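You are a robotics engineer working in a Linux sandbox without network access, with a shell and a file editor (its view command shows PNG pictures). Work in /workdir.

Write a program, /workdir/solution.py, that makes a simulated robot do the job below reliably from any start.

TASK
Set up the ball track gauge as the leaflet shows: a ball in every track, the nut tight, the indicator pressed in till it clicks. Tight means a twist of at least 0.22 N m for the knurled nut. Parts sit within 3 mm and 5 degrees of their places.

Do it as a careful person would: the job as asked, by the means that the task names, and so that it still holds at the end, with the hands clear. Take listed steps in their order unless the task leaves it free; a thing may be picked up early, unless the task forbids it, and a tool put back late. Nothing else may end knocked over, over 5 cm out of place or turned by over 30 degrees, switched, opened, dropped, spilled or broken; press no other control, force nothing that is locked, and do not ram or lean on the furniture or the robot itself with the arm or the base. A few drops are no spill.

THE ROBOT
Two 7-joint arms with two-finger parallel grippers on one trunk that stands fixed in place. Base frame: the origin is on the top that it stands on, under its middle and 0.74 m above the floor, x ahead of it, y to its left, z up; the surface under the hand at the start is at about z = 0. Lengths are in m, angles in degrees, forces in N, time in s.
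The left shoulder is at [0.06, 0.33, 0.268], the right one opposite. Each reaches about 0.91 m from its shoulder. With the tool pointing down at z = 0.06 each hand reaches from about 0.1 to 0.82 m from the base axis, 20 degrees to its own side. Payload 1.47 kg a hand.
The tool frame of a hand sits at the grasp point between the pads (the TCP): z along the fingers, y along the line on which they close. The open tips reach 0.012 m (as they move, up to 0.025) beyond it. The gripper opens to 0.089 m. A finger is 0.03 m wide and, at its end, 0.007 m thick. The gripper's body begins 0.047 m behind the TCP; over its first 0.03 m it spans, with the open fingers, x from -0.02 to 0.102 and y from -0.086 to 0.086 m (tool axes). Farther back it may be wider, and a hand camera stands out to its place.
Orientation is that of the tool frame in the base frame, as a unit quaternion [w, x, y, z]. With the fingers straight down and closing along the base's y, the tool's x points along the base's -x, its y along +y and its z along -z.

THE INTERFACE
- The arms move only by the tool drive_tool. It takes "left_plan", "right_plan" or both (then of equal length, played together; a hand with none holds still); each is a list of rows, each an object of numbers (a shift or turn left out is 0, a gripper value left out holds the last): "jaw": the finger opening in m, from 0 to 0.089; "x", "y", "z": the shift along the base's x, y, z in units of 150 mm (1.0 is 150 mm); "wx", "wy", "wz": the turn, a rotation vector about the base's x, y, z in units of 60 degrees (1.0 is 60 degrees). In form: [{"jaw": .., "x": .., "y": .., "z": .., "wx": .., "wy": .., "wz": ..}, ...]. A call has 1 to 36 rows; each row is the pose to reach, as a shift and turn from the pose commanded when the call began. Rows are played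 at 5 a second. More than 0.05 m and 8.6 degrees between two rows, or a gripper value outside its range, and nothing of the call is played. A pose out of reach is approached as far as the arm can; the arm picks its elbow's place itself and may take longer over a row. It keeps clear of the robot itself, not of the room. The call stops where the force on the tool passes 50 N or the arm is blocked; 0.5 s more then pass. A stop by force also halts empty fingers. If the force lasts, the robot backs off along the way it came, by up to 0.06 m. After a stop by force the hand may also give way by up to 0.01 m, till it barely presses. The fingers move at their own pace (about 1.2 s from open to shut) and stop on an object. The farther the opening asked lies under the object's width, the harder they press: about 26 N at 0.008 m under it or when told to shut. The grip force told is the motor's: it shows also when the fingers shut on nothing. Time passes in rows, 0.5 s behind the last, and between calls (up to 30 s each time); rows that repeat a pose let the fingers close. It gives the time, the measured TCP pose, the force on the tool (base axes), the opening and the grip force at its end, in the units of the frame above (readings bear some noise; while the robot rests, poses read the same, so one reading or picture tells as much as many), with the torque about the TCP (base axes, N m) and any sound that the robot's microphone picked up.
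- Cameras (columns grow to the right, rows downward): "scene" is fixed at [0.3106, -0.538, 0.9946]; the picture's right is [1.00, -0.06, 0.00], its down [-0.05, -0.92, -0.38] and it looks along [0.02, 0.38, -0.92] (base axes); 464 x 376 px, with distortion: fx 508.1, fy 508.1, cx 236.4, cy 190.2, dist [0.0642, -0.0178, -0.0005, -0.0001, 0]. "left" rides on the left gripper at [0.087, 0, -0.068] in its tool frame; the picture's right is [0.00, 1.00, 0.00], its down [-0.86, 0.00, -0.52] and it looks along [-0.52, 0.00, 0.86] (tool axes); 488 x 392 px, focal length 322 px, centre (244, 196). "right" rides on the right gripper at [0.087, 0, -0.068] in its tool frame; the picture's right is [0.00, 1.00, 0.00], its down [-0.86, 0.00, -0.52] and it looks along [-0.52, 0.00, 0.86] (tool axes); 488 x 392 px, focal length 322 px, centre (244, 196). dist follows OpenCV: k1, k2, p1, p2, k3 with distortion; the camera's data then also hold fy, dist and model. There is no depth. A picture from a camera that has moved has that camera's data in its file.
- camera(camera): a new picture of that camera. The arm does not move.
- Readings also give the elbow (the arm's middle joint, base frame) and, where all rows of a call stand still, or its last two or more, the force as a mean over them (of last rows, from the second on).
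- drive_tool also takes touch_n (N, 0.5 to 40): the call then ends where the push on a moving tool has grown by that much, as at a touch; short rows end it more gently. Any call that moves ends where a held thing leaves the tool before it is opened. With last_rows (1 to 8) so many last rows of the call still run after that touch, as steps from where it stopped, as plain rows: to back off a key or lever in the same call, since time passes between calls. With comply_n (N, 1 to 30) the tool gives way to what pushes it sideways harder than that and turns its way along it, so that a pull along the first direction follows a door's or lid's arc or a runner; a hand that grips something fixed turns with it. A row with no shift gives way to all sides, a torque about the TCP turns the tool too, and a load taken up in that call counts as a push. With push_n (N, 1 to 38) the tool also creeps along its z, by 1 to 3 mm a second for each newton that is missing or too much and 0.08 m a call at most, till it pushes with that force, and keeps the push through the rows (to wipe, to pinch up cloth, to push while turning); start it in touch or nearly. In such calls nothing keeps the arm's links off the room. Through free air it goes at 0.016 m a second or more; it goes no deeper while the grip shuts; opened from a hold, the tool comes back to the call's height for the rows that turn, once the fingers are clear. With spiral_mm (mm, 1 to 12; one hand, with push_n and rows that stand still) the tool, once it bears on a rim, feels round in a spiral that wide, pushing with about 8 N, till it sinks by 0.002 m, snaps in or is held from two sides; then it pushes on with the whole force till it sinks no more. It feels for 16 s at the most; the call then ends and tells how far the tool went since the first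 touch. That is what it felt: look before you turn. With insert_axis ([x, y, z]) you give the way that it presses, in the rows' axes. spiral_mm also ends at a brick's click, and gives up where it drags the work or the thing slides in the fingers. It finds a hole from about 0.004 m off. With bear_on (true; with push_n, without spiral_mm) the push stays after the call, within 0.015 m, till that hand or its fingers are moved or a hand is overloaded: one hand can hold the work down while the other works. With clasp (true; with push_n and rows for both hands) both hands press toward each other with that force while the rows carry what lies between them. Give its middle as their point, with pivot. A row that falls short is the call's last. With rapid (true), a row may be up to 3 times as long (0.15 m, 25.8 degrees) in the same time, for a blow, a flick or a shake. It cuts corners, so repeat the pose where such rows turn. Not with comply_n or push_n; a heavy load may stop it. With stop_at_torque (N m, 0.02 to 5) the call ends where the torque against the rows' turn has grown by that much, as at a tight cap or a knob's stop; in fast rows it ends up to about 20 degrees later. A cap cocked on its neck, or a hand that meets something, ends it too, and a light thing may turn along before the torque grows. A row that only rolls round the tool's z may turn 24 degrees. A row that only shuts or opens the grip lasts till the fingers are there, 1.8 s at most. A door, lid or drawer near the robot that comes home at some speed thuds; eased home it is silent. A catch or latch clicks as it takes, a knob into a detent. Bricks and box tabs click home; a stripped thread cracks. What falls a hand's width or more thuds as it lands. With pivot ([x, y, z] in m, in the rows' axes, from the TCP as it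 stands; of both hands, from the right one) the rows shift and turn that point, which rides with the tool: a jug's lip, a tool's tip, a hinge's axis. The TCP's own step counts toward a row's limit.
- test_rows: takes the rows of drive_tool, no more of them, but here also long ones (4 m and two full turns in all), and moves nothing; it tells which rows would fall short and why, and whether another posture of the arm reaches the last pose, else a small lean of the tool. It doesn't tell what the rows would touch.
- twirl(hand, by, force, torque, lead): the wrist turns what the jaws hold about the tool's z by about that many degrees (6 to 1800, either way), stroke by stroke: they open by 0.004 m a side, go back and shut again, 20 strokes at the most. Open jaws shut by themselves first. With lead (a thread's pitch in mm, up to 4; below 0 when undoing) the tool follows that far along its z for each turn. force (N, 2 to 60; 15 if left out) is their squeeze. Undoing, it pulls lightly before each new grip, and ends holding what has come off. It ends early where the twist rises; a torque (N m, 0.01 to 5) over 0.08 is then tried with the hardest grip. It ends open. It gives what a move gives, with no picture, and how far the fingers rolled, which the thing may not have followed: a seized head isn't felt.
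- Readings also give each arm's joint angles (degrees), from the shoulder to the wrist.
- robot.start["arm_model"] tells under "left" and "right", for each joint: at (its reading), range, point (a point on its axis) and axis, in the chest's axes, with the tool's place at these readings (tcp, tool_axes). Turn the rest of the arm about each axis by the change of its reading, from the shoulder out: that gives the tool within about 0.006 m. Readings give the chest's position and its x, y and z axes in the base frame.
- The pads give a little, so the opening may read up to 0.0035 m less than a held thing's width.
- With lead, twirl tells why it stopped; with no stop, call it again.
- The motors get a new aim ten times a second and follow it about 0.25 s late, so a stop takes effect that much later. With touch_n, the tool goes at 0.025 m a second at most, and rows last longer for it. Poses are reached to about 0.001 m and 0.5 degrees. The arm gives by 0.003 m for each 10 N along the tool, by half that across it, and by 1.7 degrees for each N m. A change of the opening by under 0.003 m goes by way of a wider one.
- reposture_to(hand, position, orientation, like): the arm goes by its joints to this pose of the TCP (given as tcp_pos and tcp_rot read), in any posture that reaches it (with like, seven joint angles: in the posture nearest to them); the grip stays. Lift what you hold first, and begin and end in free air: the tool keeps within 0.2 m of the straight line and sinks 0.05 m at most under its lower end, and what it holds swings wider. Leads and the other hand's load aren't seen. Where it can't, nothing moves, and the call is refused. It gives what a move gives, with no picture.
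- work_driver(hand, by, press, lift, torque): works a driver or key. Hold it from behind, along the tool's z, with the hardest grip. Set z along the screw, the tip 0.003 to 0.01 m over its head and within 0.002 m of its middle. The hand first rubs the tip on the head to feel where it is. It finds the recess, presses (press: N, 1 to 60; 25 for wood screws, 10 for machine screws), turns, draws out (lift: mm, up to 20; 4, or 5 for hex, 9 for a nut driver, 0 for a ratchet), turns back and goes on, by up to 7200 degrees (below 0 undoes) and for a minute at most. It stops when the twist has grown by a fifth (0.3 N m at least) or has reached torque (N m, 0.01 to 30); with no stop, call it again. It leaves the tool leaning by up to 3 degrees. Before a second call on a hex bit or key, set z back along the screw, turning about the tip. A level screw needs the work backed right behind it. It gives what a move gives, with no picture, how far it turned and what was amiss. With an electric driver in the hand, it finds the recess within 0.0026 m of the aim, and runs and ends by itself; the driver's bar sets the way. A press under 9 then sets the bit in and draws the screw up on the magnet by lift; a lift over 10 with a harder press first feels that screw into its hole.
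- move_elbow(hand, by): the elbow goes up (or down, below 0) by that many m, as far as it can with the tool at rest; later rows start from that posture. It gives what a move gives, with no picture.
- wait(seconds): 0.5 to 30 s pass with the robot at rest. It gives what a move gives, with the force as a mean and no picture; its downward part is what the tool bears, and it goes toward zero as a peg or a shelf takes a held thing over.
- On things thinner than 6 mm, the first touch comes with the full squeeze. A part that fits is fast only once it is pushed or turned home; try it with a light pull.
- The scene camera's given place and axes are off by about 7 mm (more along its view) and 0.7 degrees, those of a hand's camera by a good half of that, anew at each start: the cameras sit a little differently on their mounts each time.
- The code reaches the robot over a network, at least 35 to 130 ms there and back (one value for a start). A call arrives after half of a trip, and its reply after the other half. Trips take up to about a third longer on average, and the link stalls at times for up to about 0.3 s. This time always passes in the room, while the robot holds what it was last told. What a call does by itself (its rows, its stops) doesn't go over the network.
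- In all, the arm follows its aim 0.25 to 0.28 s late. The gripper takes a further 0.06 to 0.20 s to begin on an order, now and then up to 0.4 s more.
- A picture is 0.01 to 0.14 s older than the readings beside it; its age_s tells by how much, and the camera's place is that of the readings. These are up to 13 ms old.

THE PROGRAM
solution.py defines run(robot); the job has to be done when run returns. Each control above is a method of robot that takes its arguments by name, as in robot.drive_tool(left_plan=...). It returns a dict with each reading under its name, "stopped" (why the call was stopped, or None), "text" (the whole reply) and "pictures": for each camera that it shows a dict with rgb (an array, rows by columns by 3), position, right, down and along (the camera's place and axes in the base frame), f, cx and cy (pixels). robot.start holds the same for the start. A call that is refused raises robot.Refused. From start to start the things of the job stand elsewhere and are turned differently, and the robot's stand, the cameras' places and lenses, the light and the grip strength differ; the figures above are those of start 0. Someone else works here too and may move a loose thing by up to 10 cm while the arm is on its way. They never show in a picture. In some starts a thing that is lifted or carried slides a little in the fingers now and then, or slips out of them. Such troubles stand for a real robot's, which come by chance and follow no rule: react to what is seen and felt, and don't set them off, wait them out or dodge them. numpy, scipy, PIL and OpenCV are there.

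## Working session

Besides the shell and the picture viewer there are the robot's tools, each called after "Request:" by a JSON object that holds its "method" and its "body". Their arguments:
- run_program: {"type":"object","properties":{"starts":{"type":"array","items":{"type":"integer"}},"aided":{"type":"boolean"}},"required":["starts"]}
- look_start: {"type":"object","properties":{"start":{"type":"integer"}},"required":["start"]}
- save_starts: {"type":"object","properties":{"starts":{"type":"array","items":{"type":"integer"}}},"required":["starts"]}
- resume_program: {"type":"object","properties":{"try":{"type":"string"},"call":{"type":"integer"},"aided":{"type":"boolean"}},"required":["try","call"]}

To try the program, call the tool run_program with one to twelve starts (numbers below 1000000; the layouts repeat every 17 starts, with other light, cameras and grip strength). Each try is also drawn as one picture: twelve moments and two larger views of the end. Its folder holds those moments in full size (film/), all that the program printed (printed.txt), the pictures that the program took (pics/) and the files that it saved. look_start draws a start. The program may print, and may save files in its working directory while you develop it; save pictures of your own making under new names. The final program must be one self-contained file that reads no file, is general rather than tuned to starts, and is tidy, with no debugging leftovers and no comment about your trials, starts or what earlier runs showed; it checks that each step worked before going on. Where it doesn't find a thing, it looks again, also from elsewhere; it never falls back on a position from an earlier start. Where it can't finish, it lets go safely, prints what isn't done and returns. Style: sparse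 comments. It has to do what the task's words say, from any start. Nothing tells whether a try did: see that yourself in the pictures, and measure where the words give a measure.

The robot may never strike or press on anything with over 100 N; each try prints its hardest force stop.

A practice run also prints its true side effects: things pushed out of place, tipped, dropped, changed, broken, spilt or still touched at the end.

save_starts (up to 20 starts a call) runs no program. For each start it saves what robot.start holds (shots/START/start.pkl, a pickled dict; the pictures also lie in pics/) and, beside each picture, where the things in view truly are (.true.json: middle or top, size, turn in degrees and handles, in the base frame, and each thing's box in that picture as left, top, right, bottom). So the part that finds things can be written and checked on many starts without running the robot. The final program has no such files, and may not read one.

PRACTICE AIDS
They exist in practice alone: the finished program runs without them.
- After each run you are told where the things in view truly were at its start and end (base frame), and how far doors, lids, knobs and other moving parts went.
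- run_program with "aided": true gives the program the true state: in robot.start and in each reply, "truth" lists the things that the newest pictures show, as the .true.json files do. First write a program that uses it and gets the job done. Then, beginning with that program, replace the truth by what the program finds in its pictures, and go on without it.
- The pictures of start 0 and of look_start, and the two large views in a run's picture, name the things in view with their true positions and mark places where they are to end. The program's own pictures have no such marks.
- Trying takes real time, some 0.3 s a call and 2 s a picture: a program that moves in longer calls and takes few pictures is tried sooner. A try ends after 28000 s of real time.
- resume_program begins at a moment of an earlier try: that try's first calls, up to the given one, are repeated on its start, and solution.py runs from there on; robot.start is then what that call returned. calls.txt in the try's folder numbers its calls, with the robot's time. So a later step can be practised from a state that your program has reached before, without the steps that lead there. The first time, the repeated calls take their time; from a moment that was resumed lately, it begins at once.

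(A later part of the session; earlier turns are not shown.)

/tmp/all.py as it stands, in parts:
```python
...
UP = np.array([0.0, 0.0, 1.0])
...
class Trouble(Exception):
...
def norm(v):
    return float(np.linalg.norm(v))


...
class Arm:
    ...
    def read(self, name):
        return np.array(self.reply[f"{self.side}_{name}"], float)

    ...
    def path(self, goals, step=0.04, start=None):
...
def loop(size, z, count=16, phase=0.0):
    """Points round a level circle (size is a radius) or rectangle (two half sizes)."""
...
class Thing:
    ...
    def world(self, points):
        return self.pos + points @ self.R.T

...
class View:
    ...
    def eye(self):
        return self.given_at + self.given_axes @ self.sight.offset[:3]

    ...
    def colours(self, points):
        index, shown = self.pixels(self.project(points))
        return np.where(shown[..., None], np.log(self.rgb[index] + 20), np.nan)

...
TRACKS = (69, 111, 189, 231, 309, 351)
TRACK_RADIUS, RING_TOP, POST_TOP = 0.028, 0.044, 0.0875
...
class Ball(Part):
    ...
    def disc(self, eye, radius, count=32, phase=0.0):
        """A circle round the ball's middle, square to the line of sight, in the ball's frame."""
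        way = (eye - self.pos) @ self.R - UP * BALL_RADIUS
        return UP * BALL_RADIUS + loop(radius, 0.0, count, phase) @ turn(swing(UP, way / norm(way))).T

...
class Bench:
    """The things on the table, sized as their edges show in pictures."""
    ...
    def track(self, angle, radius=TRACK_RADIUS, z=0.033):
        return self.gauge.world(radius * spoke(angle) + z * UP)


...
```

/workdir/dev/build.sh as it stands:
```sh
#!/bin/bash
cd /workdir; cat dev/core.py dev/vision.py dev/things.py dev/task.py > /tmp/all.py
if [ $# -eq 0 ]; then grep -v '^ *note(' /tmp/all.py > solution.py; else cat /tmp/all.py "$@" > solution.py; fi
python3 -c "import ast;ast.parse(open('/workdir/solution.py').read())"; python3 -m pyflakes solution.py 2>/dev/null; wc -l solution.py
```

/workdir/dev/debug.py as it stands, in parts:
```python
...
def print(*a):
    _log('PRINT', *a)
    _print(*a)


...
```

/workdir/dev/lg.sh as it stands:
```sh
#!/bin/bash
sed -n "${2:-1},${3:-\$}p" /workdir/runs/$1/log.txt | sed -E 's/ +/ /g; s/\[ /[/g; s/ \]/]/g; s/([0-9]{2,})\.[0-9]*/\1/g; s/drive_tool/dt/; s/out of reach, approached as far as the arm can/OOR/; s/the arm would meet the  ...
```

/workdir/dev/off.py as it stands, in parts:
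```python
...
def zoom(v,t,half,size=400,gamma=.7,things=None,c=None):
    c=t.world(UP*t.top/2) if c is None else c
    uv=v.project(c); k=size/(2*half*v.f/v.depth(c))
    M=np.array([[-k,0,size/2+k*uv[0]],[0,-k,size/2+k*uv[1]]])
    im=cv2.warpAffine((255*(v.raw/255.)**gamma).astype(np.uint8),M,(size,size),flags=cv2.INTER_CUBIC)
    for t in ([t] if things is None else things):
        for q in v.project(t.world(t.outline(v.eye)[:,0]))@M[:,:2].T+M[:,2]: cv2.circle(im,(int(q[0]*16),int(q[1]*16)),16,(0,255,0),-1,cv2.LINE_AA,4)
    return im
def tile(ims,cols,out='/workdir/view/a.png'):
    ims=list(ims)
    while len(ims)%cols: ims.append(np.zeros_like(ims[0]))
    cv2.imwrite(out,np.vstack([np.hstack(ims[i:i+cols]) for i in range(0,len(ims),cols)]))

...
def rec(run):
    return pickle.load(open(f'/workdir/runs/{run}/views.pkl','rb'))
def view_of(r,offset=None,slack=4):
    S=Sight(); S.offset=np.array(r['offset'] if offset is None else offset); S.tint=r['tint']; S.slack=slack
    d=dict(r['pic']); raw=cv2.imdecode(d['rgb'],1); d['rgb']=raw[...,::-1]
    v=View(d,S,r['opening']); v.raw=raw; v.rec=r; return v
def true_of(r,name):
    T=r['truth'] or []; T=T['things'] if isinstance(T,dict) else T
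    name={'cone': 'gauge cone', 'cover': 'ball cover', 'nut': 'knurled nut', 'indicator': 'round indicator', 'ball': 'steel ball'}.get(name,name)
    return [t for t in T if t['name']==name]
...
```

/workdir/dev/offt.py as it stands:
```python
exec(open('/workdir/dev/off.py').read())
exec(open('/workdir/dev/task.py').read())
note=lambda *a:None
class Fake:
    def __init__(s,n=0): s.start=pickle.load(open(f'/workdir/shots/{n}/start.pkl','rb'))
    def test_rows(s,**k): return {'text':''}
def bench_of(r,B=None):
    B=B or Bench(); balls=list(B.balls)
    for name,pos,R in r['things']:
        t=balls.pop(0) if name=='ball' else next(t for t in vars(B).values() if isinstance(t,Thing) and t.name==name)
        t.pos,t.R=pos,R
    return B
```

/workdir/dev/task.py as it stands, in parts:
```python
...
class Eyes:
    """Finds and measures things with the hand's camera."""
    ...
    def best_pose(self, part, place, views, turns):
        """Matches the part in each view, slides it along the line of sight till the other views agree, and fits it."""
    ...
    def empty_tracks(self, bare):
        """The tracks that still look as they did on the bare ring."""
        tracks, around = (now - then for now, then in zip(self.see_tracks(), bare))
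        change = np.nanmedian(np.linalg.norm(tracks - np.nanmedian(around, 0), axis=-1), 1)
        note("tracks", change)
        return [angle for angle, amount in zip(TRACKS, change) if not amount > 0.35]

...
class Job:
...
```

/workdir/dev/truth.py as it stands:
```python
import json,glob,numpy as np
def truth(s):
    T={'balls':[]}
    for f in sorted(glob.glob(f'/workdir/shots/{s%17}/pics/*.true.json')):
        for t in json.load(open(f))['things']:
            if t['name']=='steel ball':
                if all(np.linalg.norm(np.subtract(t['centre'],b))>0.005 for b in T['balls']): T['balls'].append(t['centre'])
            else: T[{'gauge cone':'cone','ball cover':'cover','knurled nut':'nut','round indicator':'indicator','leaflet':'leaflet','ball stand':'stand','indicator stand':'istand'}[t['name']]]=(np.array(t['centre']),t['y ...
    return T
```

```bash
cd /workdir; for r in 032_start211 034_start2302 034_start4904; do grep tracks runs/$r/log.txt; done; cat > /tmp/tr.py <<'EOF'
exec(open('/workdir/dev/off.py').read())
ims=[]
for run in ('032_start211','034_start2302','034_start4904'):
    R=rec(run); B=Bench()
    name,pos,rot=[t for t in R[-1]['things'] if t[0]=='gauge'][0]
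    B.gauge.pos,B.gauge.R=pos,rot
    T=[r for r in R if 'see_tracks' in r['tag']]
    for r in (T[0],T[2],T[4],T[-1]):
        v=view_of(r); balls=[]
        for a in TRACKS:
            b=Ball(None); b.pos=B.track(a); balls.append(b)
        im=zoom(v,B.gauge,0.048,330,things=[],c=B.gauge.world(UP*.04))
        ims.append(im)
tile(ims,4)
EOF
python3 /tmp/tr.py
```

```text
 116.8 c52 v13 tracks [1.11 0.05 0.07 0.04 0.05 0.06]
 143.6 c70 v16 tracks [1.15 1.07 0.07 0.05 0.04 0.05]
 168.8 c86 v19 tracks [1.17 1.14 2.04 0.05 0.05 0.06]
 192.1 c101 v22 tracks [1.2  1.04 2.14 0.63 0.05 0.06]
 215.6 c116 v25 tracks [1.14 1.07 1.99 0.51 0.47 0.05]
 242.1 c131 v28 tracks [1.13 1.09 1.91 0.58 0.4  1.79]
 125.8 c52 v13 tracks [0.98 0.11 0.06 0.03 0.04 0.06]
 150.3 c66 v16 tracks [0.88 1.12 0.06 0.05 0.03 0.06]
 175.2 c80 v19 tracks [0.95 1.18 1.79 0.05 0.04 0.05]
 198.4 c94 v22 tracks [0.99 1.18 1.71 0.66 0.04 0.06]
 221.8 c108 v25 tracks [0.9  1.04 1.81 0.66 0.45 0.08]
 249.0 c123 v28 tracks [0.86 1.17 1.75 0.67 0.51 2.15]
 133.5 c54 v13 tracks [0.84 0.22 0.11 0.06 0.05 0.06]
 159.9 c69 v16 tracks [0.86 1.07 0.07 0.06 0.03 0.06]
 188.5 c83 v19 tracks [0.76 0.98 1.69 0.08 0.06 0.07]
 213.8 c98 v22 tracks [0.77 1.01 1.71 1.25 0.06 0.07]
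 237.9 c112 v25 tracks [0.76 1.08 1.51 1.34 1.13 0.08]
 264.2 c127 v28 tracks [0.75 1.19 1.62 1.28 1.08 2.11]
```

View /workdir/view/a.png

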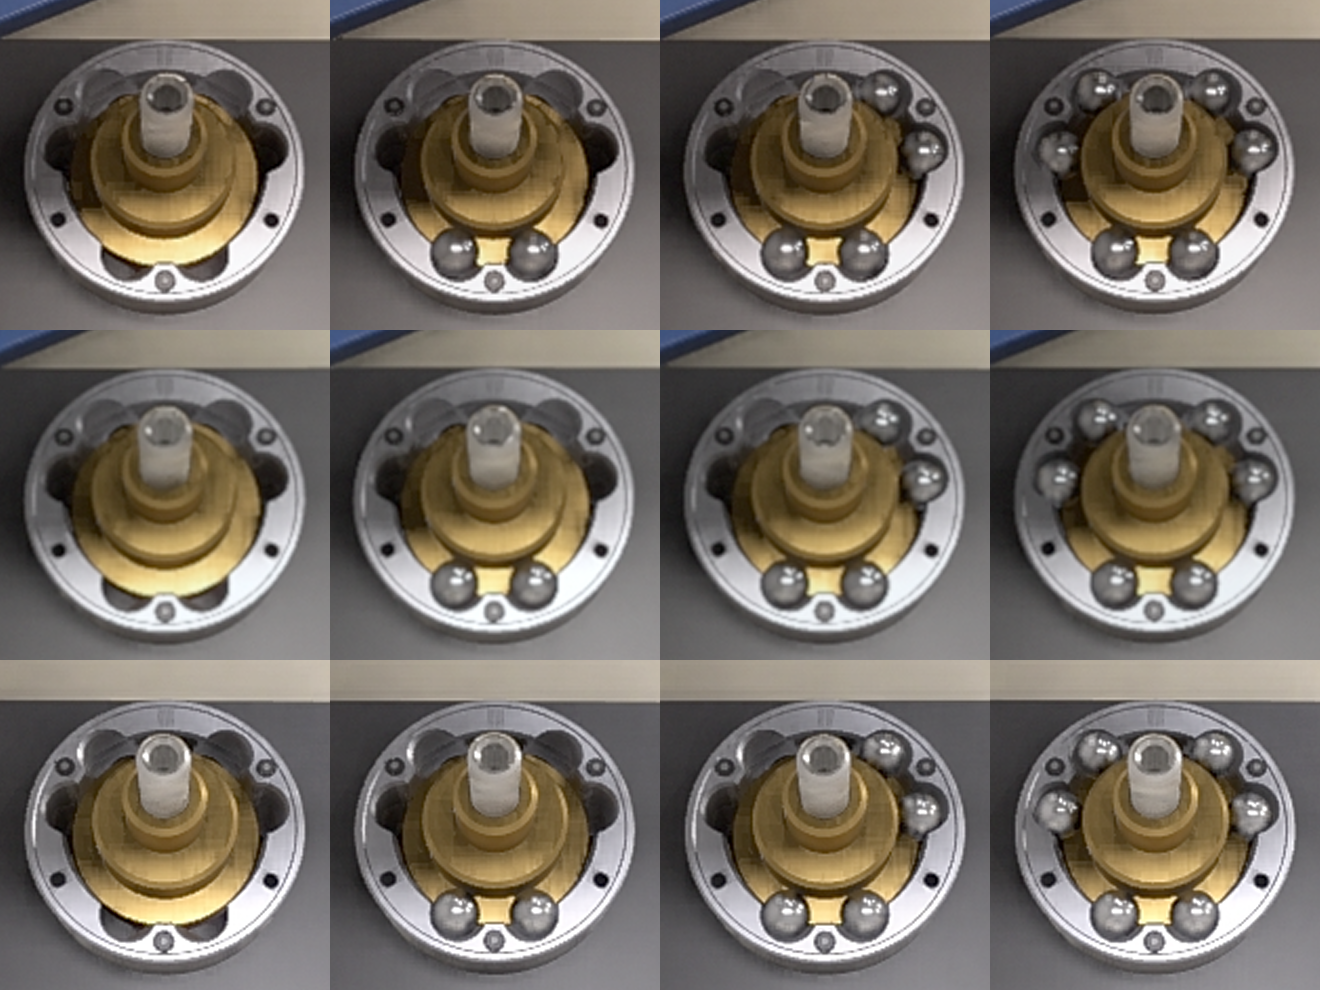

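```bash
cd /workdir; cat > /tmp/tr2.py <<'EOF'
exec(open('/workdir/dev/off.py').read())
import os,collections
S=collections.defaultdict(lambda:([],[]))
for d in sorted(glob.glob('/workdir/runs/03[234]_*')):
    run=os.path.basename(d); R=rec(run); B=Bench()
    name,pos,rot=[t for t in R[-1]['things'] if t[0]=='gauge'][0]
    B.gauge.pos,B.gauge.R=pos,rot; gauge=B.gauge
    T=[r for r in R if 'see_tracks' in r['tag']]
    if len(T)!=7: print(run,len(T)); continue
    for radii in ((1,2,3),(0.6,1.2,1.8,2.4,3)):
        cols=[]
        for r in T:
            v=view_of(r); ball=Ball(None); discs=[]
            for a in TRACKS:
                ball.pos=B.track(a)
                discs.append(ball.world(np.vstack([ball.disc(v.eye,0.0017*k,int(round((6 if len(radii)==3 else 10)*k))) for k in radii])))
            around=gauge.world(np.vstack([loop(0.038,RING_TOP,48),loop(0.016,0.046,24),loop((0.058,0.048),0.017,48)]))
            cols.append((v.colours(np.array(discs)),v.colours(around)))
        for n in range(1,7):
            tr,ar=(a-b for a,b in zip(cols[n],cols[0]))
            ch=np.linalg.norm(tr-np.nanmedian(ar,0),axis=-1)
            for k,val in dict(med=np.nanmedian(ch,1),mean=np.nanmean(ch,1),rms=np.sqrt(np.nanmean(ch**2,1)),p75=np.nanpercentile(ch,75,1),p85=np.nanpercentile(ch,85,1)).items():
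                S[len(radii),k][0].extend(val[:n]); S[len(radii),k][1].extend(val[n:])
for k,(f,e) in S.items(): print(k,np.sort(f)[:5],np.sort(e)[::-1][:5],'ratio %.2f'%(min(f)/max(e)))
EOF
python3 /tmp/tr2.py
```

```text
(3, 'med') [0.4  0.45 0.47 0.51 0.51] [0.22 0.16 0.15 0.14 0.14] ratio 1.84
(3, 'mean') [0.56 0.59 0.6  0.65 0.67] [0.24 0.24 0.23 0.23 0.22] ratio 2.33
(3, 'rms') [0.69 0.78 0.79 0.79 0.81] [0.43 0.42 0.41 0.36 0.35] ratio 1.60
(3, 'p75') [0.61 0.76 0.81 0.81 0.84] [0.3  0.28 0.25 0.23 0.23] ratio 2.01
(3, 'p85') [0.79 1.01 1.01 1.04 1.12] [0.72 0.47 0.42 0.4  0.39] ratio 1.10
(5, 'med') [0.41 0.43 0.51 0.53 0.6 ] [0.22 0.16 0.16 0.14 0.14] ratio 1.87
(5, 'mean') [0.52 0.6  0.63 0.66 0.69] [0.24 0.23 0.22 0.21 0.19] ratio 2.17
(5, 'rms') [0.7  0.78 0.8  0.8  0.82] [0.37 0.35 0.31 0.31 0.31] ratio 1.90
(5, 'p75') [0.61 0.8  0.83 0.86 0.9 ] [0.27 0.27 0.26 0.23 0.23] ratio 2.24
(5, 'p85') [0.74 1.13 1.15 1.16 1.17] [0.42 0.41 0.4  0.39 0.34] ratio 1.75
```

```bash
cd /workdir; python3 - <<'EOF'
p='dev/task.py'
s=open(p).read()
s=s.replace("change = np.nanmedian(np.linalg.norm(tracks - np.nanmedian(around, 0), axis=-1), 1)","change = np.nanmean(np.linalg.norm(tracks - np.nanmedian(around, 0), axis=-1), 1)")
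s=s.replace("if not amount > 0.35]","if not amount > 0.37]")
open(p,'w').write(s)
EOF
cat > /tmp/cfg.py <<'EOF'

DROP_LIST = ['ball', 'ball']
DROP_T = (0.0, 1.0)
EOF
cat > /tmp/late.py <<'EOF'

def _stop(self, *a):
    raise Trouble('end of the test')
Job.screw_on = _stop
EOF
dev/build.sh dev/debug.py /tmp/cfg.py dev/x3.py /tmp/late.py
```

```text
1363 solution.py
```

Request:
{"method": "run_program", "body": {"starts": [29,32,22,27], "aided": true}}

```text
start 29: the program ran to its end; ended at 697 s after 305 calls; force stops 0; side effects: none; picture: runs/035_start29/film.png
truly, at the start (base frame, m): gauge cone middle [0.16, -0.115, 0.023], turned -112.0 degrees; steel ball middle [0.263, -0.368, 0.025], turned -97.0 degrees; steel ball middle [0.305, -0.373, 0.025], turned -97.0 degrees; steel ball middle [0.347, -0.378, 0.025], turned -97.0 degrees; steel ball middle [0.269, -0.326, 0.025], turned -97.0 degrees; steel ball middle [0.31, -0.331, 0.025], turned -97.0 degrees; steel ball middle [0.352, -0.337, 0.025], turned -97.0 degrees; ball cover middle [0.185, 0.102, 0.011], turned -163.0 degrees; knurled nut middle [0.234, -0.051, 0.008], turned -124.0 degrees; round indicator middle [0.509, -0.306, 0.031], turned -64.0 degrees; leaflet middle [0.56, 0.013, 0.133], turned -50.0 degrees; ball stand middle [0.308, -0.352, 0.01], turned -7.0 degrees; indicator stand middle [0.509, -0.306, 0.013], turned -64.0 degrees
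truly, at the end (base frame, m): gauge cone middle [0.323, -0.154, 0.041], turned -146.0 degrees; steel ball middle [0.34, -0.176, 0.04], turned -150.0 degrees; steel ball middle [0.295, -0.157, 0.04], turned -69.0 degrees; steel ball middle [0.334, -0.127, 0.04], turned 10.0 degrees; steel ball middle [0.319, -0.181, 0.04], turned -11.0 degrees; steel ball middle [0.301, -0.136, 0.04], turned -142.0 degrees; ball cover middle [0.324, -0.154, 0.058], turned 157.0 degrees; knurled nut middle [0.234, -0.051, 0.008], turned -124.0 degrees; round indicator middle [0.509, -0.306, 0.031], turned -64.0 degrees; ball stand middle [0.308, -0.353, 0.01], turned -8.0 degrees; indicator stand middle [0.509, -0.306, 0.013], turned -64.0 degrees
the cone is not where it was; trying again
X drop ball t0.1 tilt 0
dropped
the ball is not in a track; trying again
X drop ball t0.9 tilt 0
dropped
the ball is not in a track; trying again
the ball is not where it was
the ball is not in a track; trying again
the ball lies where the hand can't get at it
the ball is not in a track; trying again
the ball lies where the hand can't get at it
the ball is not in a track; trying again
Stopped because end of the test. Not done: the nut, the indicator.
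cpu 164 clock 697.2 calls 305 views 101

start 32: the program ran to its end; ended at 735 s after 346 calls; force stops 0; side effects: none; picture: runs/035_start32/film.png
truly, at the start (base frame, m): gauge cone middle [0.135, -0.13, 0.023], turned 166.0 degrees; steel ball middle [0.215, -0.329, 0.025], turned 179.0 degrees; steel ball middle [0.214, -0.371, 0.025], turned 179.0 degrees; steel ball middle [0.213, -0.413, 0.025], turned 179.0 degrees; steel ball middle [0.257, -0.33, 0.025], turned 179.0 degrees; steel ball middle [0.256, -0.372, 0.025], turned 179.0 degrees; steel ball middle [0.255, -0.414, 0.025], turned 179.0 degrees; ball cover middle [0.321, 0.093, 0.011], turned -155.0 degrees; knurled nut middle [0.228, 0.02, 0.008], turned 173.0 degrees; round indicator middle [0.37, -0.321, 0.031], turned -110.0 degrees; leaflet middle [0.551, -0.103, 0.133], turned -96.0 degrees; ball stand middle [0.235, -0.372, 0.01], turned -91.0 degrees
truly, at the end (base frame, m): gauge cone middle [0.27, -0.187, 0.041], turned 142.0 degrees; steel ball middle [0.267, -0.215, 0.04], turned -83.0 degrees; steel ball middle [0.248, -0.17, 0.04], turned 161.0 degrees; steel ball middle [0.296, -0.176, 0.04], turned -97.0 degrees; steel ball middle [0.248, -0.204, 0.04], turned -164.0 degrees; steel ball middle [0.266, -0.159, 0.04], turned -71.0 degrees; steel ball middle [0.296, -0.198, 0.04], turned 45.0 degrees; ball cover middle [0.271, -0.188, 0.058], turned 178.0 degrees; knurled nut middle [0.228, 0.02, 0.008], turned 173.0 degrees; round indicator middle [0.37, -0.321, 0.031], turned -110.0 degrees; ball stand middle [0.235, -0.372, 0.01], turned -91.0 degrees; indicator stand middle [0.37, -0.321, 0.013], turned -110.0 degrees
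the cone slipped out of the fingers; trying again
X drop ball t0.6 tilt 0
dropped
the ball is not in a track; trying again
the ball lies where the hand can't get at it
the ball is not in a track; trying again
the ball lies where the hand can't get at it
the ball is not in a track; trying again
the ball lies where the hand can't get at it
the ball is not in a track; trying again
X drop ball t0.0 tilt 0
dropped
the ball is not in a track; trying again
Stopped because end of the test. Not done: the nut, the indicator.
cpu 154 clock 734.5 calls 346 views 118

start 22: the program ran to its end; ended at 448 s after 219 calls; force stops 0; side effects: none; picture: runs/035_start22/film.png
truly, at the start (base frame, m): gauge cone middle [0.165, -0.081, 0.023], turned -148.0 degrees; steel ball middle [0.165, -0.407, 0.025], turned -147.0 degrees; steel ball middle [0.188, -0.442, 0.025], turned -147.0 degrees; steel ball middle [0.211, -0.477, 0.025], turned -147.0 degrees; steel ball middle [0.2, -0.384, 0.025], turned -147.0 degrees; steel ball middle [0.224, -0.419, 0.025], turned -147.0 degrees; steel ball middle [0.247, -0.454, 0.025], turned -147.0 degrees; ball cover middle [0.361, 0.095, 0.011], turned -167.0 degrees; knurled nut middle [0.123, 0.091, 0.008], turned -149.0 degrees; round indicator middle [0.315, -0.291, 0.031], turned -100.0 degrees; leaflet middle [0.544, -0.08, 0.133], turned -86.0 degrees; indicator stand middle [0.315, -0.291, 0.013], turned -100.0 degrees; ball stand middle [0.206, -0.43, 0.01], turned -57.0 degrees
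truly, at the end (base frame, m): gauge cone middle [0.27, -0.187, 0.041], turned 178.0 degrees; steel ball middle [0.266, -0.215, 0.04], turned 16.0 degrees; steel ball middle [0.247, -0.17, 0.04], turned -144.0 degrees; steel ball middle [0.296, -0.176, 0.04], turned -73.0 degrees; steel ball middle [0.247, -0.204, 0.04], turned -77.0 degrees; steel ball middle [0.266, -0.159, 0.04], turned -18.0 degrees; steel ball middle [0.296, -0.198, 0.04], turned 100.0 degrees; ball cover middle [0.271, -0.187, 0.058], turned 177.0 degrees; knurled nut middle [0.123, 0.091, 0.008], turned -149.0 degrees; round indicator middle [0.311, -0.291, 0.031], turned -110.0 degrees; ball stand middle [0.206, -0.43, 0.01], turned -57.0 degrees; indicator stand middle [0.311, -0.292, 0.013], turned -111.0 degrees
X drop ball t0.5 tilt 0
dropped
the ball is not in a track; trying again
the ball is not where it was
the ball is not in a track; trying again
X drop ball t0.0 tilt 0
dropped
the ball is not in a track; trying again
Stopped because end of the test. Not done: the nut, the indicator.
cpu 81 clock 448.2 calls 219 views 64

start 27: the program ran to its end; ended at 519 s after 246 calls; force stops 0; side effects: none; picture: runs/035_start27/film.png
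truly, at the start (base frame, m): steel ball middle [0.304, -0.338, 0.025], turned -139.0 degrees; steel ball middle [0.332, -0.37, 0.025], turned -139.0 degrees; steel ball middle [0.359, -0.401, 0.025], turned -139.0 degrees; steel ball middle [0.336, -0.31, 0.025], turned -139.0 degrees; steel ball middle [0.363, -0.342, 0.025], turned -139.0 degrees; steel ball middle [0.391, -0.374, 0.025], turned -139.0 degrees; ball cover middle [0.29, 0.014, 0.011], turned -106.0 degrees; knurled nut middle [0.087, -0.044, 0.008], turned -105.0 degrees; round indicator middle [0.507, -0.195, 0.031], turned -75.0 degrees; ball stand middle [0.348, -0.356, 0.01], turned -49.0 degrees; leaflet middle [0.558, 0.0, 0.133], turned -50.0 degrees; indicator stand middle [0.507, -0.195, 0.013], turned -75.0 degrees
truly, at the end (base frame, m): gauge cone middle [0.323, -0.153, 0.041], turned -144.0 degrees; steel ball middle [0.34, -0.176, 0.04], turned 178.0 degrees; steel ball middle [0.295, -0.157, 0.04], turned -133.0 degrees; steel ball middle [0.319, -0.181, 0.04], turned -62.0 degrees; steel ball middle [0.301, -0.136, 0.04], turned -177.0 degrees; steel ball middle [0.349, -0.143, 0.04], turned 129.0 degrees; ball cover middle [0.322, -0.153, 0.058], turned -129.0 degrees; knurled nut middle [0.087, -0.044, 0.008], turned -105.0 degrees; round indicator middle [0.507, -0.195, 0.031], turned -75.0 degrees; ball stand middle [0.348, -0.356, 0.01], turned -49.0 degrees
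X drop ball t0.9 tilt 0
dropped
the ball is not in a track; trying again
there is no room for this grasp of the ball; trying again
the ball lies where the hand can't get at it
the ball is not in a track; trying again
the hand did not get down to the ball; trying again
the hand did not get down to the ball; trying again
the hand did not get down to the ball; trying again
the hand did not get down to the ball; trying again
X drop ball t0.1 tilt 0
dropped
the ball is not in a track; trying again
Stopped because end of the test. Not done: the nut, the indicator.
cpu 106 clock 518.8 calls 246 views 67
```

```bash
cd /workdir; for r in 29 32 22 27; do echo "== $r"; W=170 dev/lg.sh 035_start$r | grep -E "clues|examined|located|PRINT|STOP|OOR|grasp ball" | awk '/not in a track/{f=1} f' | grep -v "test_rows" | awk '/grasp ball/{if(p~/grasp ball/)next} {p=$0; print}' | head -34; done
```

```text
== 29
 220 c76 v25 PRINT the ball is not in a track; trying again
 237 c86 v30 clues 2.02 [353 -315 19] 1.36 [354 -312 19] 1.00 [353 -315 19] 0.81 [354 -311 16] 0.27 [350 -130 51] 0.06 [94 273 14]
 252 c92 v33 examined [353 -315 19] 0.53 [353 -315 19] [0. 0. 1.]
 252 c92 v33 located ball [353 -315 12] err[1. -0.9 0.]
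 252 c93 v33 grasp ball 1 [2.78 0.29 0.01 90 0. 0.] [2.6 -26 6.7 154 4. 52 -66]
 281 c105 v36 PRINT dropped
 286 c107 v37 PRINT the ball is not in a track; trying again
 303 c117 v42 clues 2.65 [518 -163 14] 2.28 [517 -154 14] 2.10 [514 -149 14] 1.00 [350 -153 51] 0.21 [349 -129 51] 0.18 [354 -332 26]
 317 c123 v45 examined [518 -163 14] 0.49 [525 -155 5.] [0. 0. 1.]
 317 c123 v45 located ball [525 -155 -2.] err[3.7 -1.7 -2.]
 327 c126 v45 grasp ball 1 [20 0.5 -0. 135 0. 0.] [-18 -1.8 -1.6 123 -0.1 57 0.2]
 335 c130 v47 PRINT the ball is not where it was
 340 c132 v48 PRINT the ball is not in a track; trying again
 353 c138 v51 examined [527 -156 5.] 0.44 [525 -157 7.] [0. 0. 1.]
 372 c148 v56 clues 2.59 [516 -161 14] 2.25 [515 -149 14] 2.14 [517 -155 14] 1.00 [527 -156 5.] 0.29 [349 -130 51] 0.18 [80 264 14]
 386 c154 v59 examined [349 -130 51] 0.27 [357 -154 46] [0. 0. 1.]
 394 c157 v60 dt OOR: row 8 (row 8: the arm would meet the other arm; short by 0.007 m and 4.0 degrees) right [155 281 318] F [0.3, -0.3, -0.7] w 0.0845
 396 c159 v61 dt OOR: row 1 (row 1: the arm would meet the other arm; short by 0.011 m and 6.0 degrees) right [155 281 318] F [0.7, 0.5, 0.2] w 0.0845
 396 c160 v62 examined [80 264 14] 0.57 [90 281 7.] [0. 0. 1.]
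 396 c160 v62 located ball [90 281 0.] err[-431 435 0.]
 408 c163 v62 PRINT the ball lies where the hand can't get at it
 417 c165 v63 PRINT the ball is not in a track; trying again
 424 c168 v64 dt OOR: row 5 (row 5: the arm is stretched; short by 0.011 m and 5.0 degrees) right [184 313 312] F [0.1, 0.3, -0.2] w 0.0845
 425 c170 v65 dt OOR: row 2 (row 2: the arm is stretched; short by 0.005 m and 3.0 degrees) right [167 317 313] F [-0.7, 0.2, 0.5] w 0.0845
 425 c171 v66 examined [90 281 7.] 0.55 [84 277 7.] [0. 0. 1.]
 425 c171 v66 located ball [84 277 0.] err[-437 431 0.]
 425 c171 v66 PRINT the ball lies where the hand can't get at it
 439 c173 v67 PRINT the ball is not in a track; trying again
 446 c176 v68 dt OOR: row 5 (row 5: the arm is stretched; short by 0.008 m and 3.0 degrees) right [175 314 313] F [0.2, 0.6, -0.2] w 0.0845
 447 c178 v69 dt OOR: row 2 (row 2: the arm would meet the other arm; short by 0.01 m and 6.0 degrees) right [162 316 314] F [-0.1, 0.2, -0.5] w 0.0845
 447 c179 v70 examined [84 277 7.] 0.50 [90 280 7.] [0. 0. 1.]
 471 c189 v75 clues 2.61 [518 -161 14] 2.17 [516 -156 14] 2.08 [514 -149 14] 1.00 [84 277 7.] 0.28 [351 -131 51] 0.13 [299 -214 21]
 485 c195 v78 examined [518 -161 14] 0.49 [525 -157 5.] [0. 0. 1.]
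 485 c195 v78 located ball [525 -157 -2.] err[3.6 -3.1 -2.]
== 32
 192 c76 v23 PRINT the ball is not in a track; trying again
 208 c86 v28 clues 2.61 [285 -283 14] 2.18 [283 -289 14] 1.34 [283 -285 14] 1.00 [281 -285 14] 0.40 [270 -282 14] 0.08 [297 -164 50]
 223 c92 v31 examined [285 -283 14] 0.44 [268 -267 7.] [0. 0. 1.]
 237 c98 v34 examined [270 -282 14] 0.40 [267 -265 7.] [0. 0. 1.]
 249 c104 v37 examined [297 -164 50] 0.00 [300 -178 50] [0. 0. 1.]
 262 c110 v40 examined [198 -153 14] 0.18 [208 -145 17] [0. 0. 1.]
 262 c110 v40 located ball [268 -267 0.] err[-11 17 0.]
 262 c111 v40 PRINT the ball lies where the hand can't get at it
 274 c113 v41 PRINT the ball is not in a track; trying again
 284 c119 v44 examined [268 -267 7.] 0.40 [267 -265 7.] [0. 0. 1.]
 303 c129 v49 clues 2.69 [284 -283 14] 2.37 [281 -289 14] 1.36 [285 -285 14] 1.00 [268 -267 7.] 0.39 [272 -282 14] 0.13 [329 -153 22]
 318 c135 v52 examined [284 -283 14] 0.45 [268 -267 7.] [0. 0. 1.]
 330 c141 v55 examined [329 -153 22] 0.28 [332 -127 17] [0. 0. 1.]
 343 c147 v58 examined [329 -127 22] 0.22 [316 -117 17] [0. 0. 1.]
 343 c147 v58 located ball [268 -267 0.] err[-11 17 0.]
 350 c150 v58 PRINT the ball lies where the hand can't get at it
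 358 c152 v59 PRINT the ball is not in a track; trying again
 368 c158 v62 examined [268 -267 7.] 0.36 [267 -264 7.] [0. 0. 1.]
 388 c168 v67 clues 2.54 [287 -282 14] 2.06 [280 -289 14] 1.50 [283 -285 14] 1.00 [268 -267 7.] 0.44 [272 -280 14] 0.15 [2.41 303 14]
 402 c174 v70 examined [287 -282 14] 0.43 [268 -267 7.] [0. 0. 1.]
 411 c175 v70 dt OOR: row 26 (row 26: the arm would meet the other arm; short by 0.015 m and 1.0 degrees) right [173 180 317] F [-0.7, 0.7, -0.2] w 0.0853
 412 c177 v71 dt OOR: row 1 (row 1: the arm would meet the other arm; short by 0.007 m and 0.0 degrees) right [172 180 321] F [-0.8, -0.4, 0.1] w 0.0853
 413 c179 v72 dt OOR: row 1 (row 1: the arm would meet the other arm; short by 0.007 m and 0.0 degrees) right [172 180 321] F [0.2, -0.6, 0.5] w 0.0853
 413 c180 v73 examined [2.41 303 14] 0.57 [26 283 7.] [0. 0. 1.]
 413 c180 v73 located ball [26 283 0.] err[-253 568 0.]
 419 c182 v73 PRINT the ball lies where the hand can't get at it
 426 c184 v74 PRINT the ball is not in a track; trying again
 431 c185 v74 dt OOR: row 18 (row 18: the arm is stretched; short by 0.022 m and 1.0 degrees) right [211 300 335] F [0.4, 0.5, -1.0] w 0.0853
 432 c187 v75 dt OOR: row 1 (row 1: the arm is stretched; short by 0.016 m and 5.0 degrees) right [208 301 335] F [0.6, -0.2, 0.4] w 0.0853
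 434 c189 v76 dt OOR: row 4 (row 4: the arm would meet the other arm; short by 0.003 m and 2.0 degrees) right [159 313 328] F [-0.7, 0.1, 0.4] w 0.0853
 434 c190 v77 examined [26 283 7.] 0.34 [51 272 7.] [0. 0. 1.]
 457 c200 v82 clues 2.44 [282 -289 14] 2.44 [286 -283 14] 1.29 [284 -284 14] 1.00 [26 283 7.] 0.33 [268 -282 14] 0.15 [74 232 14]
 472 c206 v85 examined [282 -289 14] 0.50 [283 -288 5.] [0. 0. 1.]
 472 c206 v85 located ball [283 -288 -2.] err[3.4 -3.2 -2.]
== 22
 127 c49 v13 PRINT the ball is not in a track; trying again
 145 c59 v18 clues 2.18 [272 -329 14] 1.75 [269 -324 14] 1.46 [271 -310 14] 1.00 [270 -325 14] 0.14 [-21 286 14] 0.12 [279 -178 91]
 161 c65 v21 examined [272 -329 14] 0.52 [271 -327 6.] [0. 0. 1.]
 161 c65 v21 located ball [271 -327 -1.] err[0.9 -1.9 -1.]
 161 c66 v21 grasp ball 1 [0.56 0.21 -0. 240 -6.06 3.5] [11 -48 -3.2 168 -2.6 60 -58]
 170 c70 v23 PRINT the ball is not where it was
 175 c72 v24 PRINT the ball is not in a track; trying again
 186 c78 v27 examined [270 -323 6.] 0.54 [271 -324 8.] [0. 0. 1.]
 186 c78 v27 located ball [271 -324 1.] err[0. 1.2 1.]
 186 c79 v27 grasp ball 1 [1.42 0.21 0. 225 -4.95 4.95] [14 -47 -3.9 169 -3.3 58 -58]
 207 c93 v31 PRINT dropped
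 211 c95 v32 PRINT the ball is not in a track; trying again
 227 c105 v37 clues 2.07 [270 -322 14] 1.95 [268 -309 14] 1.65 [266 -316 14] 1.00 [272 -316 14] 0.15 [279 -179 91] 0.13 [6.34 301 14]
 243 c111 v40 examined [270 -322 14] 0.56 [270 -321 5.] [0. 0. 1.]
 243 c111 v40 located ball [270 -321 -2.] err[1.2 -2.2 -2.]
 243 c112 v40 grasp ball 1 [2.39 0.21 -0. 225 -4.95 4.95] [13 -48 -2.7 168 -2.3 60 -59]
 438 c213 v62 dt push_n=10,spiral_mm=3 went: [0.0024, -0.0004, -0.0009] | STOP 2 (): it sank and bears again, or is held from two sides; right [272 -186 77] F [-1.1, 0.6,
 443 c217 v63 PRINT Stopped because end of the test. Not done: the nut, the indicator.
== 27
 132 c50 v13 PRINT the ball is not in a track; trying again
 150 c60 v18 clues 1.95 [352 -163 51] 1.00 [352 -164 51] 0.32 [87 382 14] 0.28 [-306 165 14] 0.20 [-302 51 14] 0.20 [491 -153 14]
 164 c66 v21 examined [352 -163 51] 0.74 [352 -163 49] [0. 0. 1.]
 164 c66 v21 located ball [352 -163 42] err[-0.3 0.3 -2.]
 164 c67 v21 grasp ball 1 [29 0.34 0.04 150 13 22] [26 -20 8.7 144 3.6 56 -67]
 175 c69 v22 PRINT there is no room for this grasp of the ball; trying again
 175 c69 v22 PRINT the ball lies where the hand can't get at it
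 182 c71 v23 PRINT the ball is not in a track; trying again
 193 c77 v26 examined [350 -163 49] 0.61 [353 -164 51] [0. 0. 1.]
 193 c77 v26 located ball [353 -164 44] err[0. -0.3 0.]
 193 c78 v26 grasp ball 1 [29 0.34 0.04 150 0. 0.] [25 -20 10 144 4.4 55 -67]
 203 c81 v27 dt touch_n=4 STOP 10 (): the force on the tool changed by as much as was asked; the commanded pose now lies on the row's line, as far along as the tool got r
 204 c83 v28 PRINT the hand did not get down to the ball; trying again
 204 c84 v28 grasp ball 1 [29 0.34 0.04 120 0. 0.] [7.5 -12 23 154 7.8 37 24]
 214 c87 v29 dt touch_n=4 STOP 10 (): the force on the tool changed by as much as was asked; the commanded pose now lies on the row's line, as far along as the tool got r
 216 c89 v30 PRINT the hand did not get down to the ball; trying again
 216 c92 v30 grasp ball 1 [29 0.34 0.04 330 -0. 0.] [3.1 -13 27 154 10 37 53]
 233 c96 v31 dt touch_n=4 STOP 10 (): the force on the tool changed by as much as was asked; the commanded pose now lies on the row's line, as far along as the tool got r
 235 c98 v32 PRINT the hand did not get down to the ball; trying again
 235 c99 v32 grasp ball 1 [29 0.34 0.04 285 -0. 0.] [35 -11 -6.1 154 -1.8 37 -148]
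 246 c102 v33 dt touch_n=4 STOP 10 (): the force on the tool changed by as much as was asked; the commanded pose now lies on the row's line, as far along as the tool got 
 247 c104 v34 PRINT the hand did not get down to the ball; trying again
 247 c105 v34 grasp ball 1 [29 0.34 0.04 135 18 18] [28 -11 0.7 154 0.2 36 -105]
 273 c116 v35 PRINT dropped
 277 c118 v36 PRINT the ball is not in a track; trying again
 293 c128 v41 clues 2.58 [460 -277 14] 2.35 [461 -272 14] 1.00 [350 -160 51] 0.43 [469 -182 14] 0.20 [550 -776 14] 0.20 [87 381 14]
 308 c134 v44 examined [460 -277 14] 0.61 [463 -273 7.] [0. 0. 1.]
 308 c134 v44 located ball [463 -273 0.] err[0.3 1.4 0.]
 308 c135 v44 grasp ball 1 [7.97 0.41 0. 180 0. 0.] [-9.8 -4.3 22 135 1.8 49 -66]
 513 c244 v66 PRINT Stopped because end of the test. Not done: the nut, the indicator.
```

```bash
cd /workdir; cat > /tmp/bl.py <<'EOF'
exec(open('/workdir/dev/off.py').read())
ims=[]
for run,last,est in (('035_start29',45,(525,-155,-2)),('035_start32',31,(268,-267,0)),('035_start22',21,(271,-327,-1)),('035_start27',44,(463,-273,0))):
    R=rec(run)
    for i in (last-2,last-1,last,last+1):
        r=R[i]; v=view_of(r); T=true_of(R[last],'ball') or true_of(R[last-1],'ball')
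        c=min((np.array(t['centre']) for t in T),key=lambda c:c[2])
        b=Ball(None); b.pos=c-UP*.007
        ims.append(zoom(v,b,0.03,260,things=[b] if i==last else []))
tile(ims,4)
EOF
python3 /tmp/bl.py
```

```text
(no output)
```

View /workdir/view/a.png

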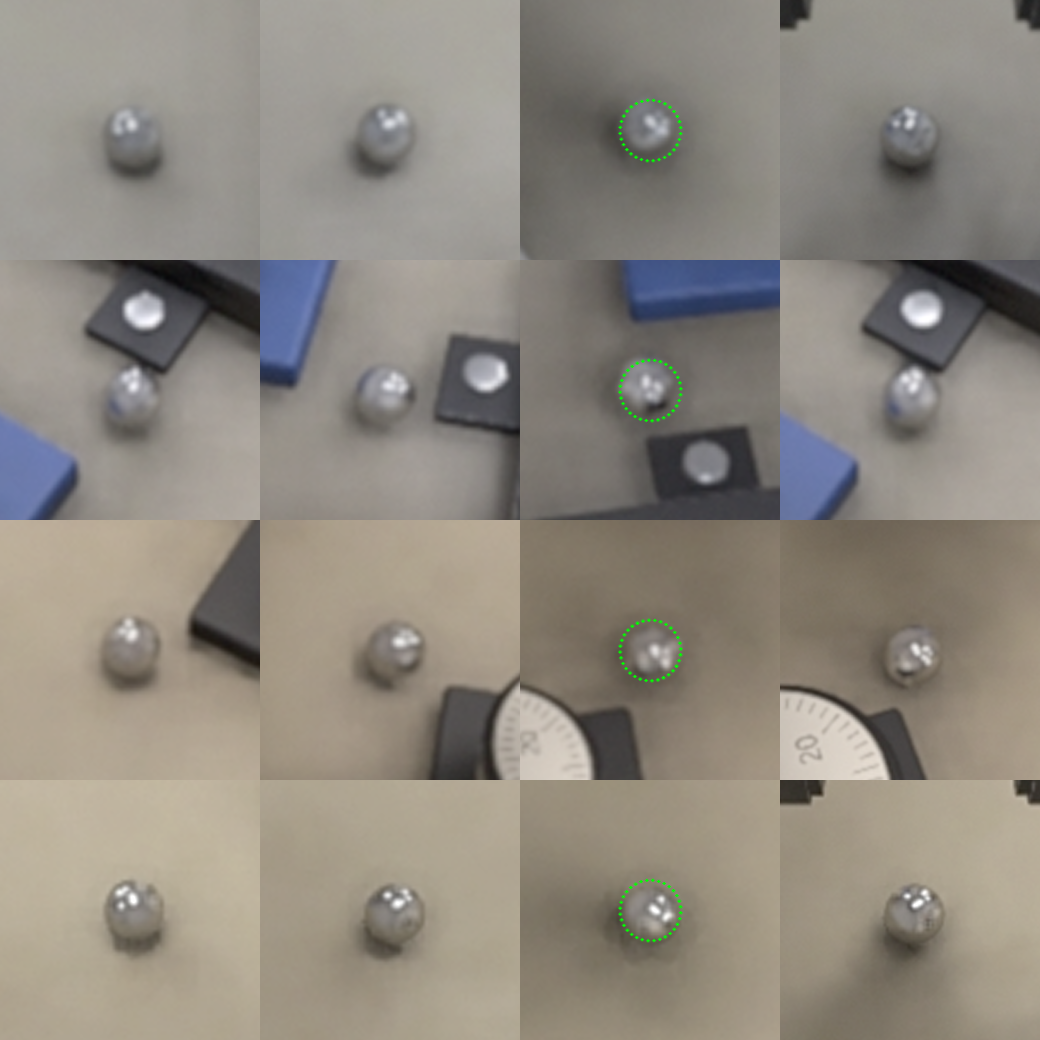

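```bash
cd /workdir; cat dev/ex.py; cat > /tmp/bl2.py <<'EOF'
exec(open('/workdir/dev/off.py').read())
exec(open('/workdir/dev/task.py').read())
import re,os
note=lambda *a:None
class H: pass
cases=[]
for d in sorted(glob.glob('/workdir/runs/03[15]_*')):
    run=os.path.basename(d); R=rec(run); seen=False
    for l in open(d+'/log.txt'):
        if 'drop' in l and 'PRINT' in l: seen=True
        if 'PRINT the ball' in l: seen=True
        if 'examined' in l and seen:
            last=int(l.split()[2][1:]); place=np.array([float(x) for x in l.split('[')[1].split(']')[0].split()])/1e3
            T=[np.array(t['centre']) for i in (0,1,2) for t in true_of(R[last-i],'ball')]
            c=min(T,key=lambda c:norm(c-place)) if T else np.ones(3)
            names=[t[0] for t in R[last]['things']]
            if 'cone' in names and 'cover' in names and 'nut' in names and 'indicator' in names: cases.append((run,last,place,c,R[last-2:last+1]))
print(len(cases))
for rad in (0.007,0.0066,0.0063):
    Ball.outline=lambda self,eye:np.stack([self.disc(eye,rad),self.disc(eye,rad,phase=0.01)],1)
    good,bad=[],[]
    for run,last,place,c,rs in cases:
        B=Bench(); things=list(rs[-1]['things']); balls=iter(B.balls)
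        allt=[B.gauge,B.leaflet,B.stand,B.cone,B.cover,B.nut,B.indicator,B.block,B.ears,B.mast,B.wall,B.other_arm]
        for n,p,Rr in things:
            t=next(balls) if n=='ball' else [t for t in allt if t.name==n][0]
            t.pos,t.R=p,Rr
        h=H(); h.bench=B; E=Eyes(h); b=Ball(None)
        s,m,_=E.best_pose(b,place,[view_of(r) for r in rs],[np.eye(3)])
        e=(m-c)*1e3
        if norm(c-place)<0.026: good.append(f"{s:.2f}/{norm(e[:2]):.1f}/{e[2]:.0f}")
        else: bad.append(round(float(s),2))
    print(rad,' '.join(good)); print('   bad',sorted(bad)[::-1][:12])
EOF
python3 /tmp/bl2.py
```

```text
exec(open('/workdir/dev/offt.py').read())
def replay(run,last,name,place=None,verbose=True):
    R=rec(run); B=bench_of(R[last]); part=B.balls[0] if name=='ball' else getattr(B,name)
    views=[view_of(r) for r in R[last-2:last+1]]
    for v in views: v.hide_behind(B.mast); v.hide_behind(B.leaflet)
    E=Eyes(Hand(Fake(),'right',B)); it=iter(views); E.look_at=lambda *a:next(it)
    if place is None: place=views[1].eye+views[1].given_axes[:,2]*0.24
    global fit
    _fit=fit; seen=[]
    def spy(t,*a,**k):
        e=_fit(t,*a,**k); seen.append((round(e,2),round(float(t.R[2,2]),2),round(t.middle[2]*1e3,1),round(B.misfit(t,np.zeros((1,3)))[0]*1e3,1))); return e
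    fit=spy; best=E.examine(part,place); fit=_fit
    if verbose: print(sorted(set(seen))[::-1][:8])
    part.lay(*best[1:]); return B,part,views,best
67
0.007 0.58/1.5/-1 0.66/1.0/0 0.47/4.6/-2 0.45/4.8/-2 0.50/3.8/-1 0.48/4.3/-1 0.63/0.6/0 0.64/1.3/-1 0.62/1.0/0 0.66/1.7/-1 0.61/1.3/-1 0.66/1.0/0 0.65/1.2/-1 0.52/2.1/-1 0.54/1.2/1 0.56/2.5/-2 0.74/0.4/-2 0.61/0.2/0 0.61/1.5/-0 0.53/1.3/0 0.49/4.1/-2 0.45/4.5/-1 0.49/4.7/-2 0.44/21.1/0 0.40/23.0/-0 0.41/22.9/0 0.45/20.9/0 0.36/23.8/0 0.43/21.6/0 0.50/4.7/-2 0.47/5.4/-2
   bad [0.61, 0.58, 0.58, 0.58, 0.58, 0.57, 0.57, 0.57, 0.55, 0.55, 0.54, 0.54]
0.0066 0.75/1.2/-1 0.75/1.0/0 0.50/2.0/-2 0.49/5.0/-2 0.53/4.3/-1 0.49/4.6/-1 0.71/1.5/-1 0.72/1.3/0 0.71/1.2/0 0.72/1.5/0 0.72/1.4/-1 0.79/1.1/0 0.72/1.2/0 0.51/1.2/1 0.59/1.5/0 0.52/2.8/-2 0.73/0.2/0 0.71/0.4/0 0.61/1.6/-0 0.56/1.2/0 0.50/1.3/0 0.45/2.1/0 0.46/2.6/0 0.44/22.5/0 0.39/24.4/0 0.41/23.1/0 0.39/20.4/0 0.35/21.5/0 0.44/21.9/0 0.41/3.2/0 0.47/5.9/-2
   bad [0.73, 0.55, 0.55, 0.54, 0.54, 0.53, 0.52, 0.52, 0.51, 0.51, 0.51, 0.51]
0.0063 0.78/1.1/0 0.76/0.6/1 0.69/1.8/-0 0.59/2.0/0 0.56/4.5/-1 0.59/2.0/1 0.72/1.5/0 0.77/1.4/0 0.70/1.5/0 0.75/1.5/0 0.74/1.1/0 0.79/1.3/0 0.81/1.4/0 0.46/1.0/0 0.59/1.4/1 0.56/0.9/1 0.78/0.1/1 0.70/0.5/0 0.56/1.8/-0 0.70/1.4/0 0.61/1.9/0 0.58/2.2/1 0.56/2.1/0 0.40/24.2/0 0.40/24.4/0 0.39/23.1/0 0.40/22.3/0 0.37/22.5/0 0.42/24.7/0 0.45/2.1/0 0.54/3.0/1
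   bad [0.69, 0.58, 0.58, 0.58, 0.58, 0.58, 0.58, 0.58, 0.56, 0.56, 0.56, 0.54]
```

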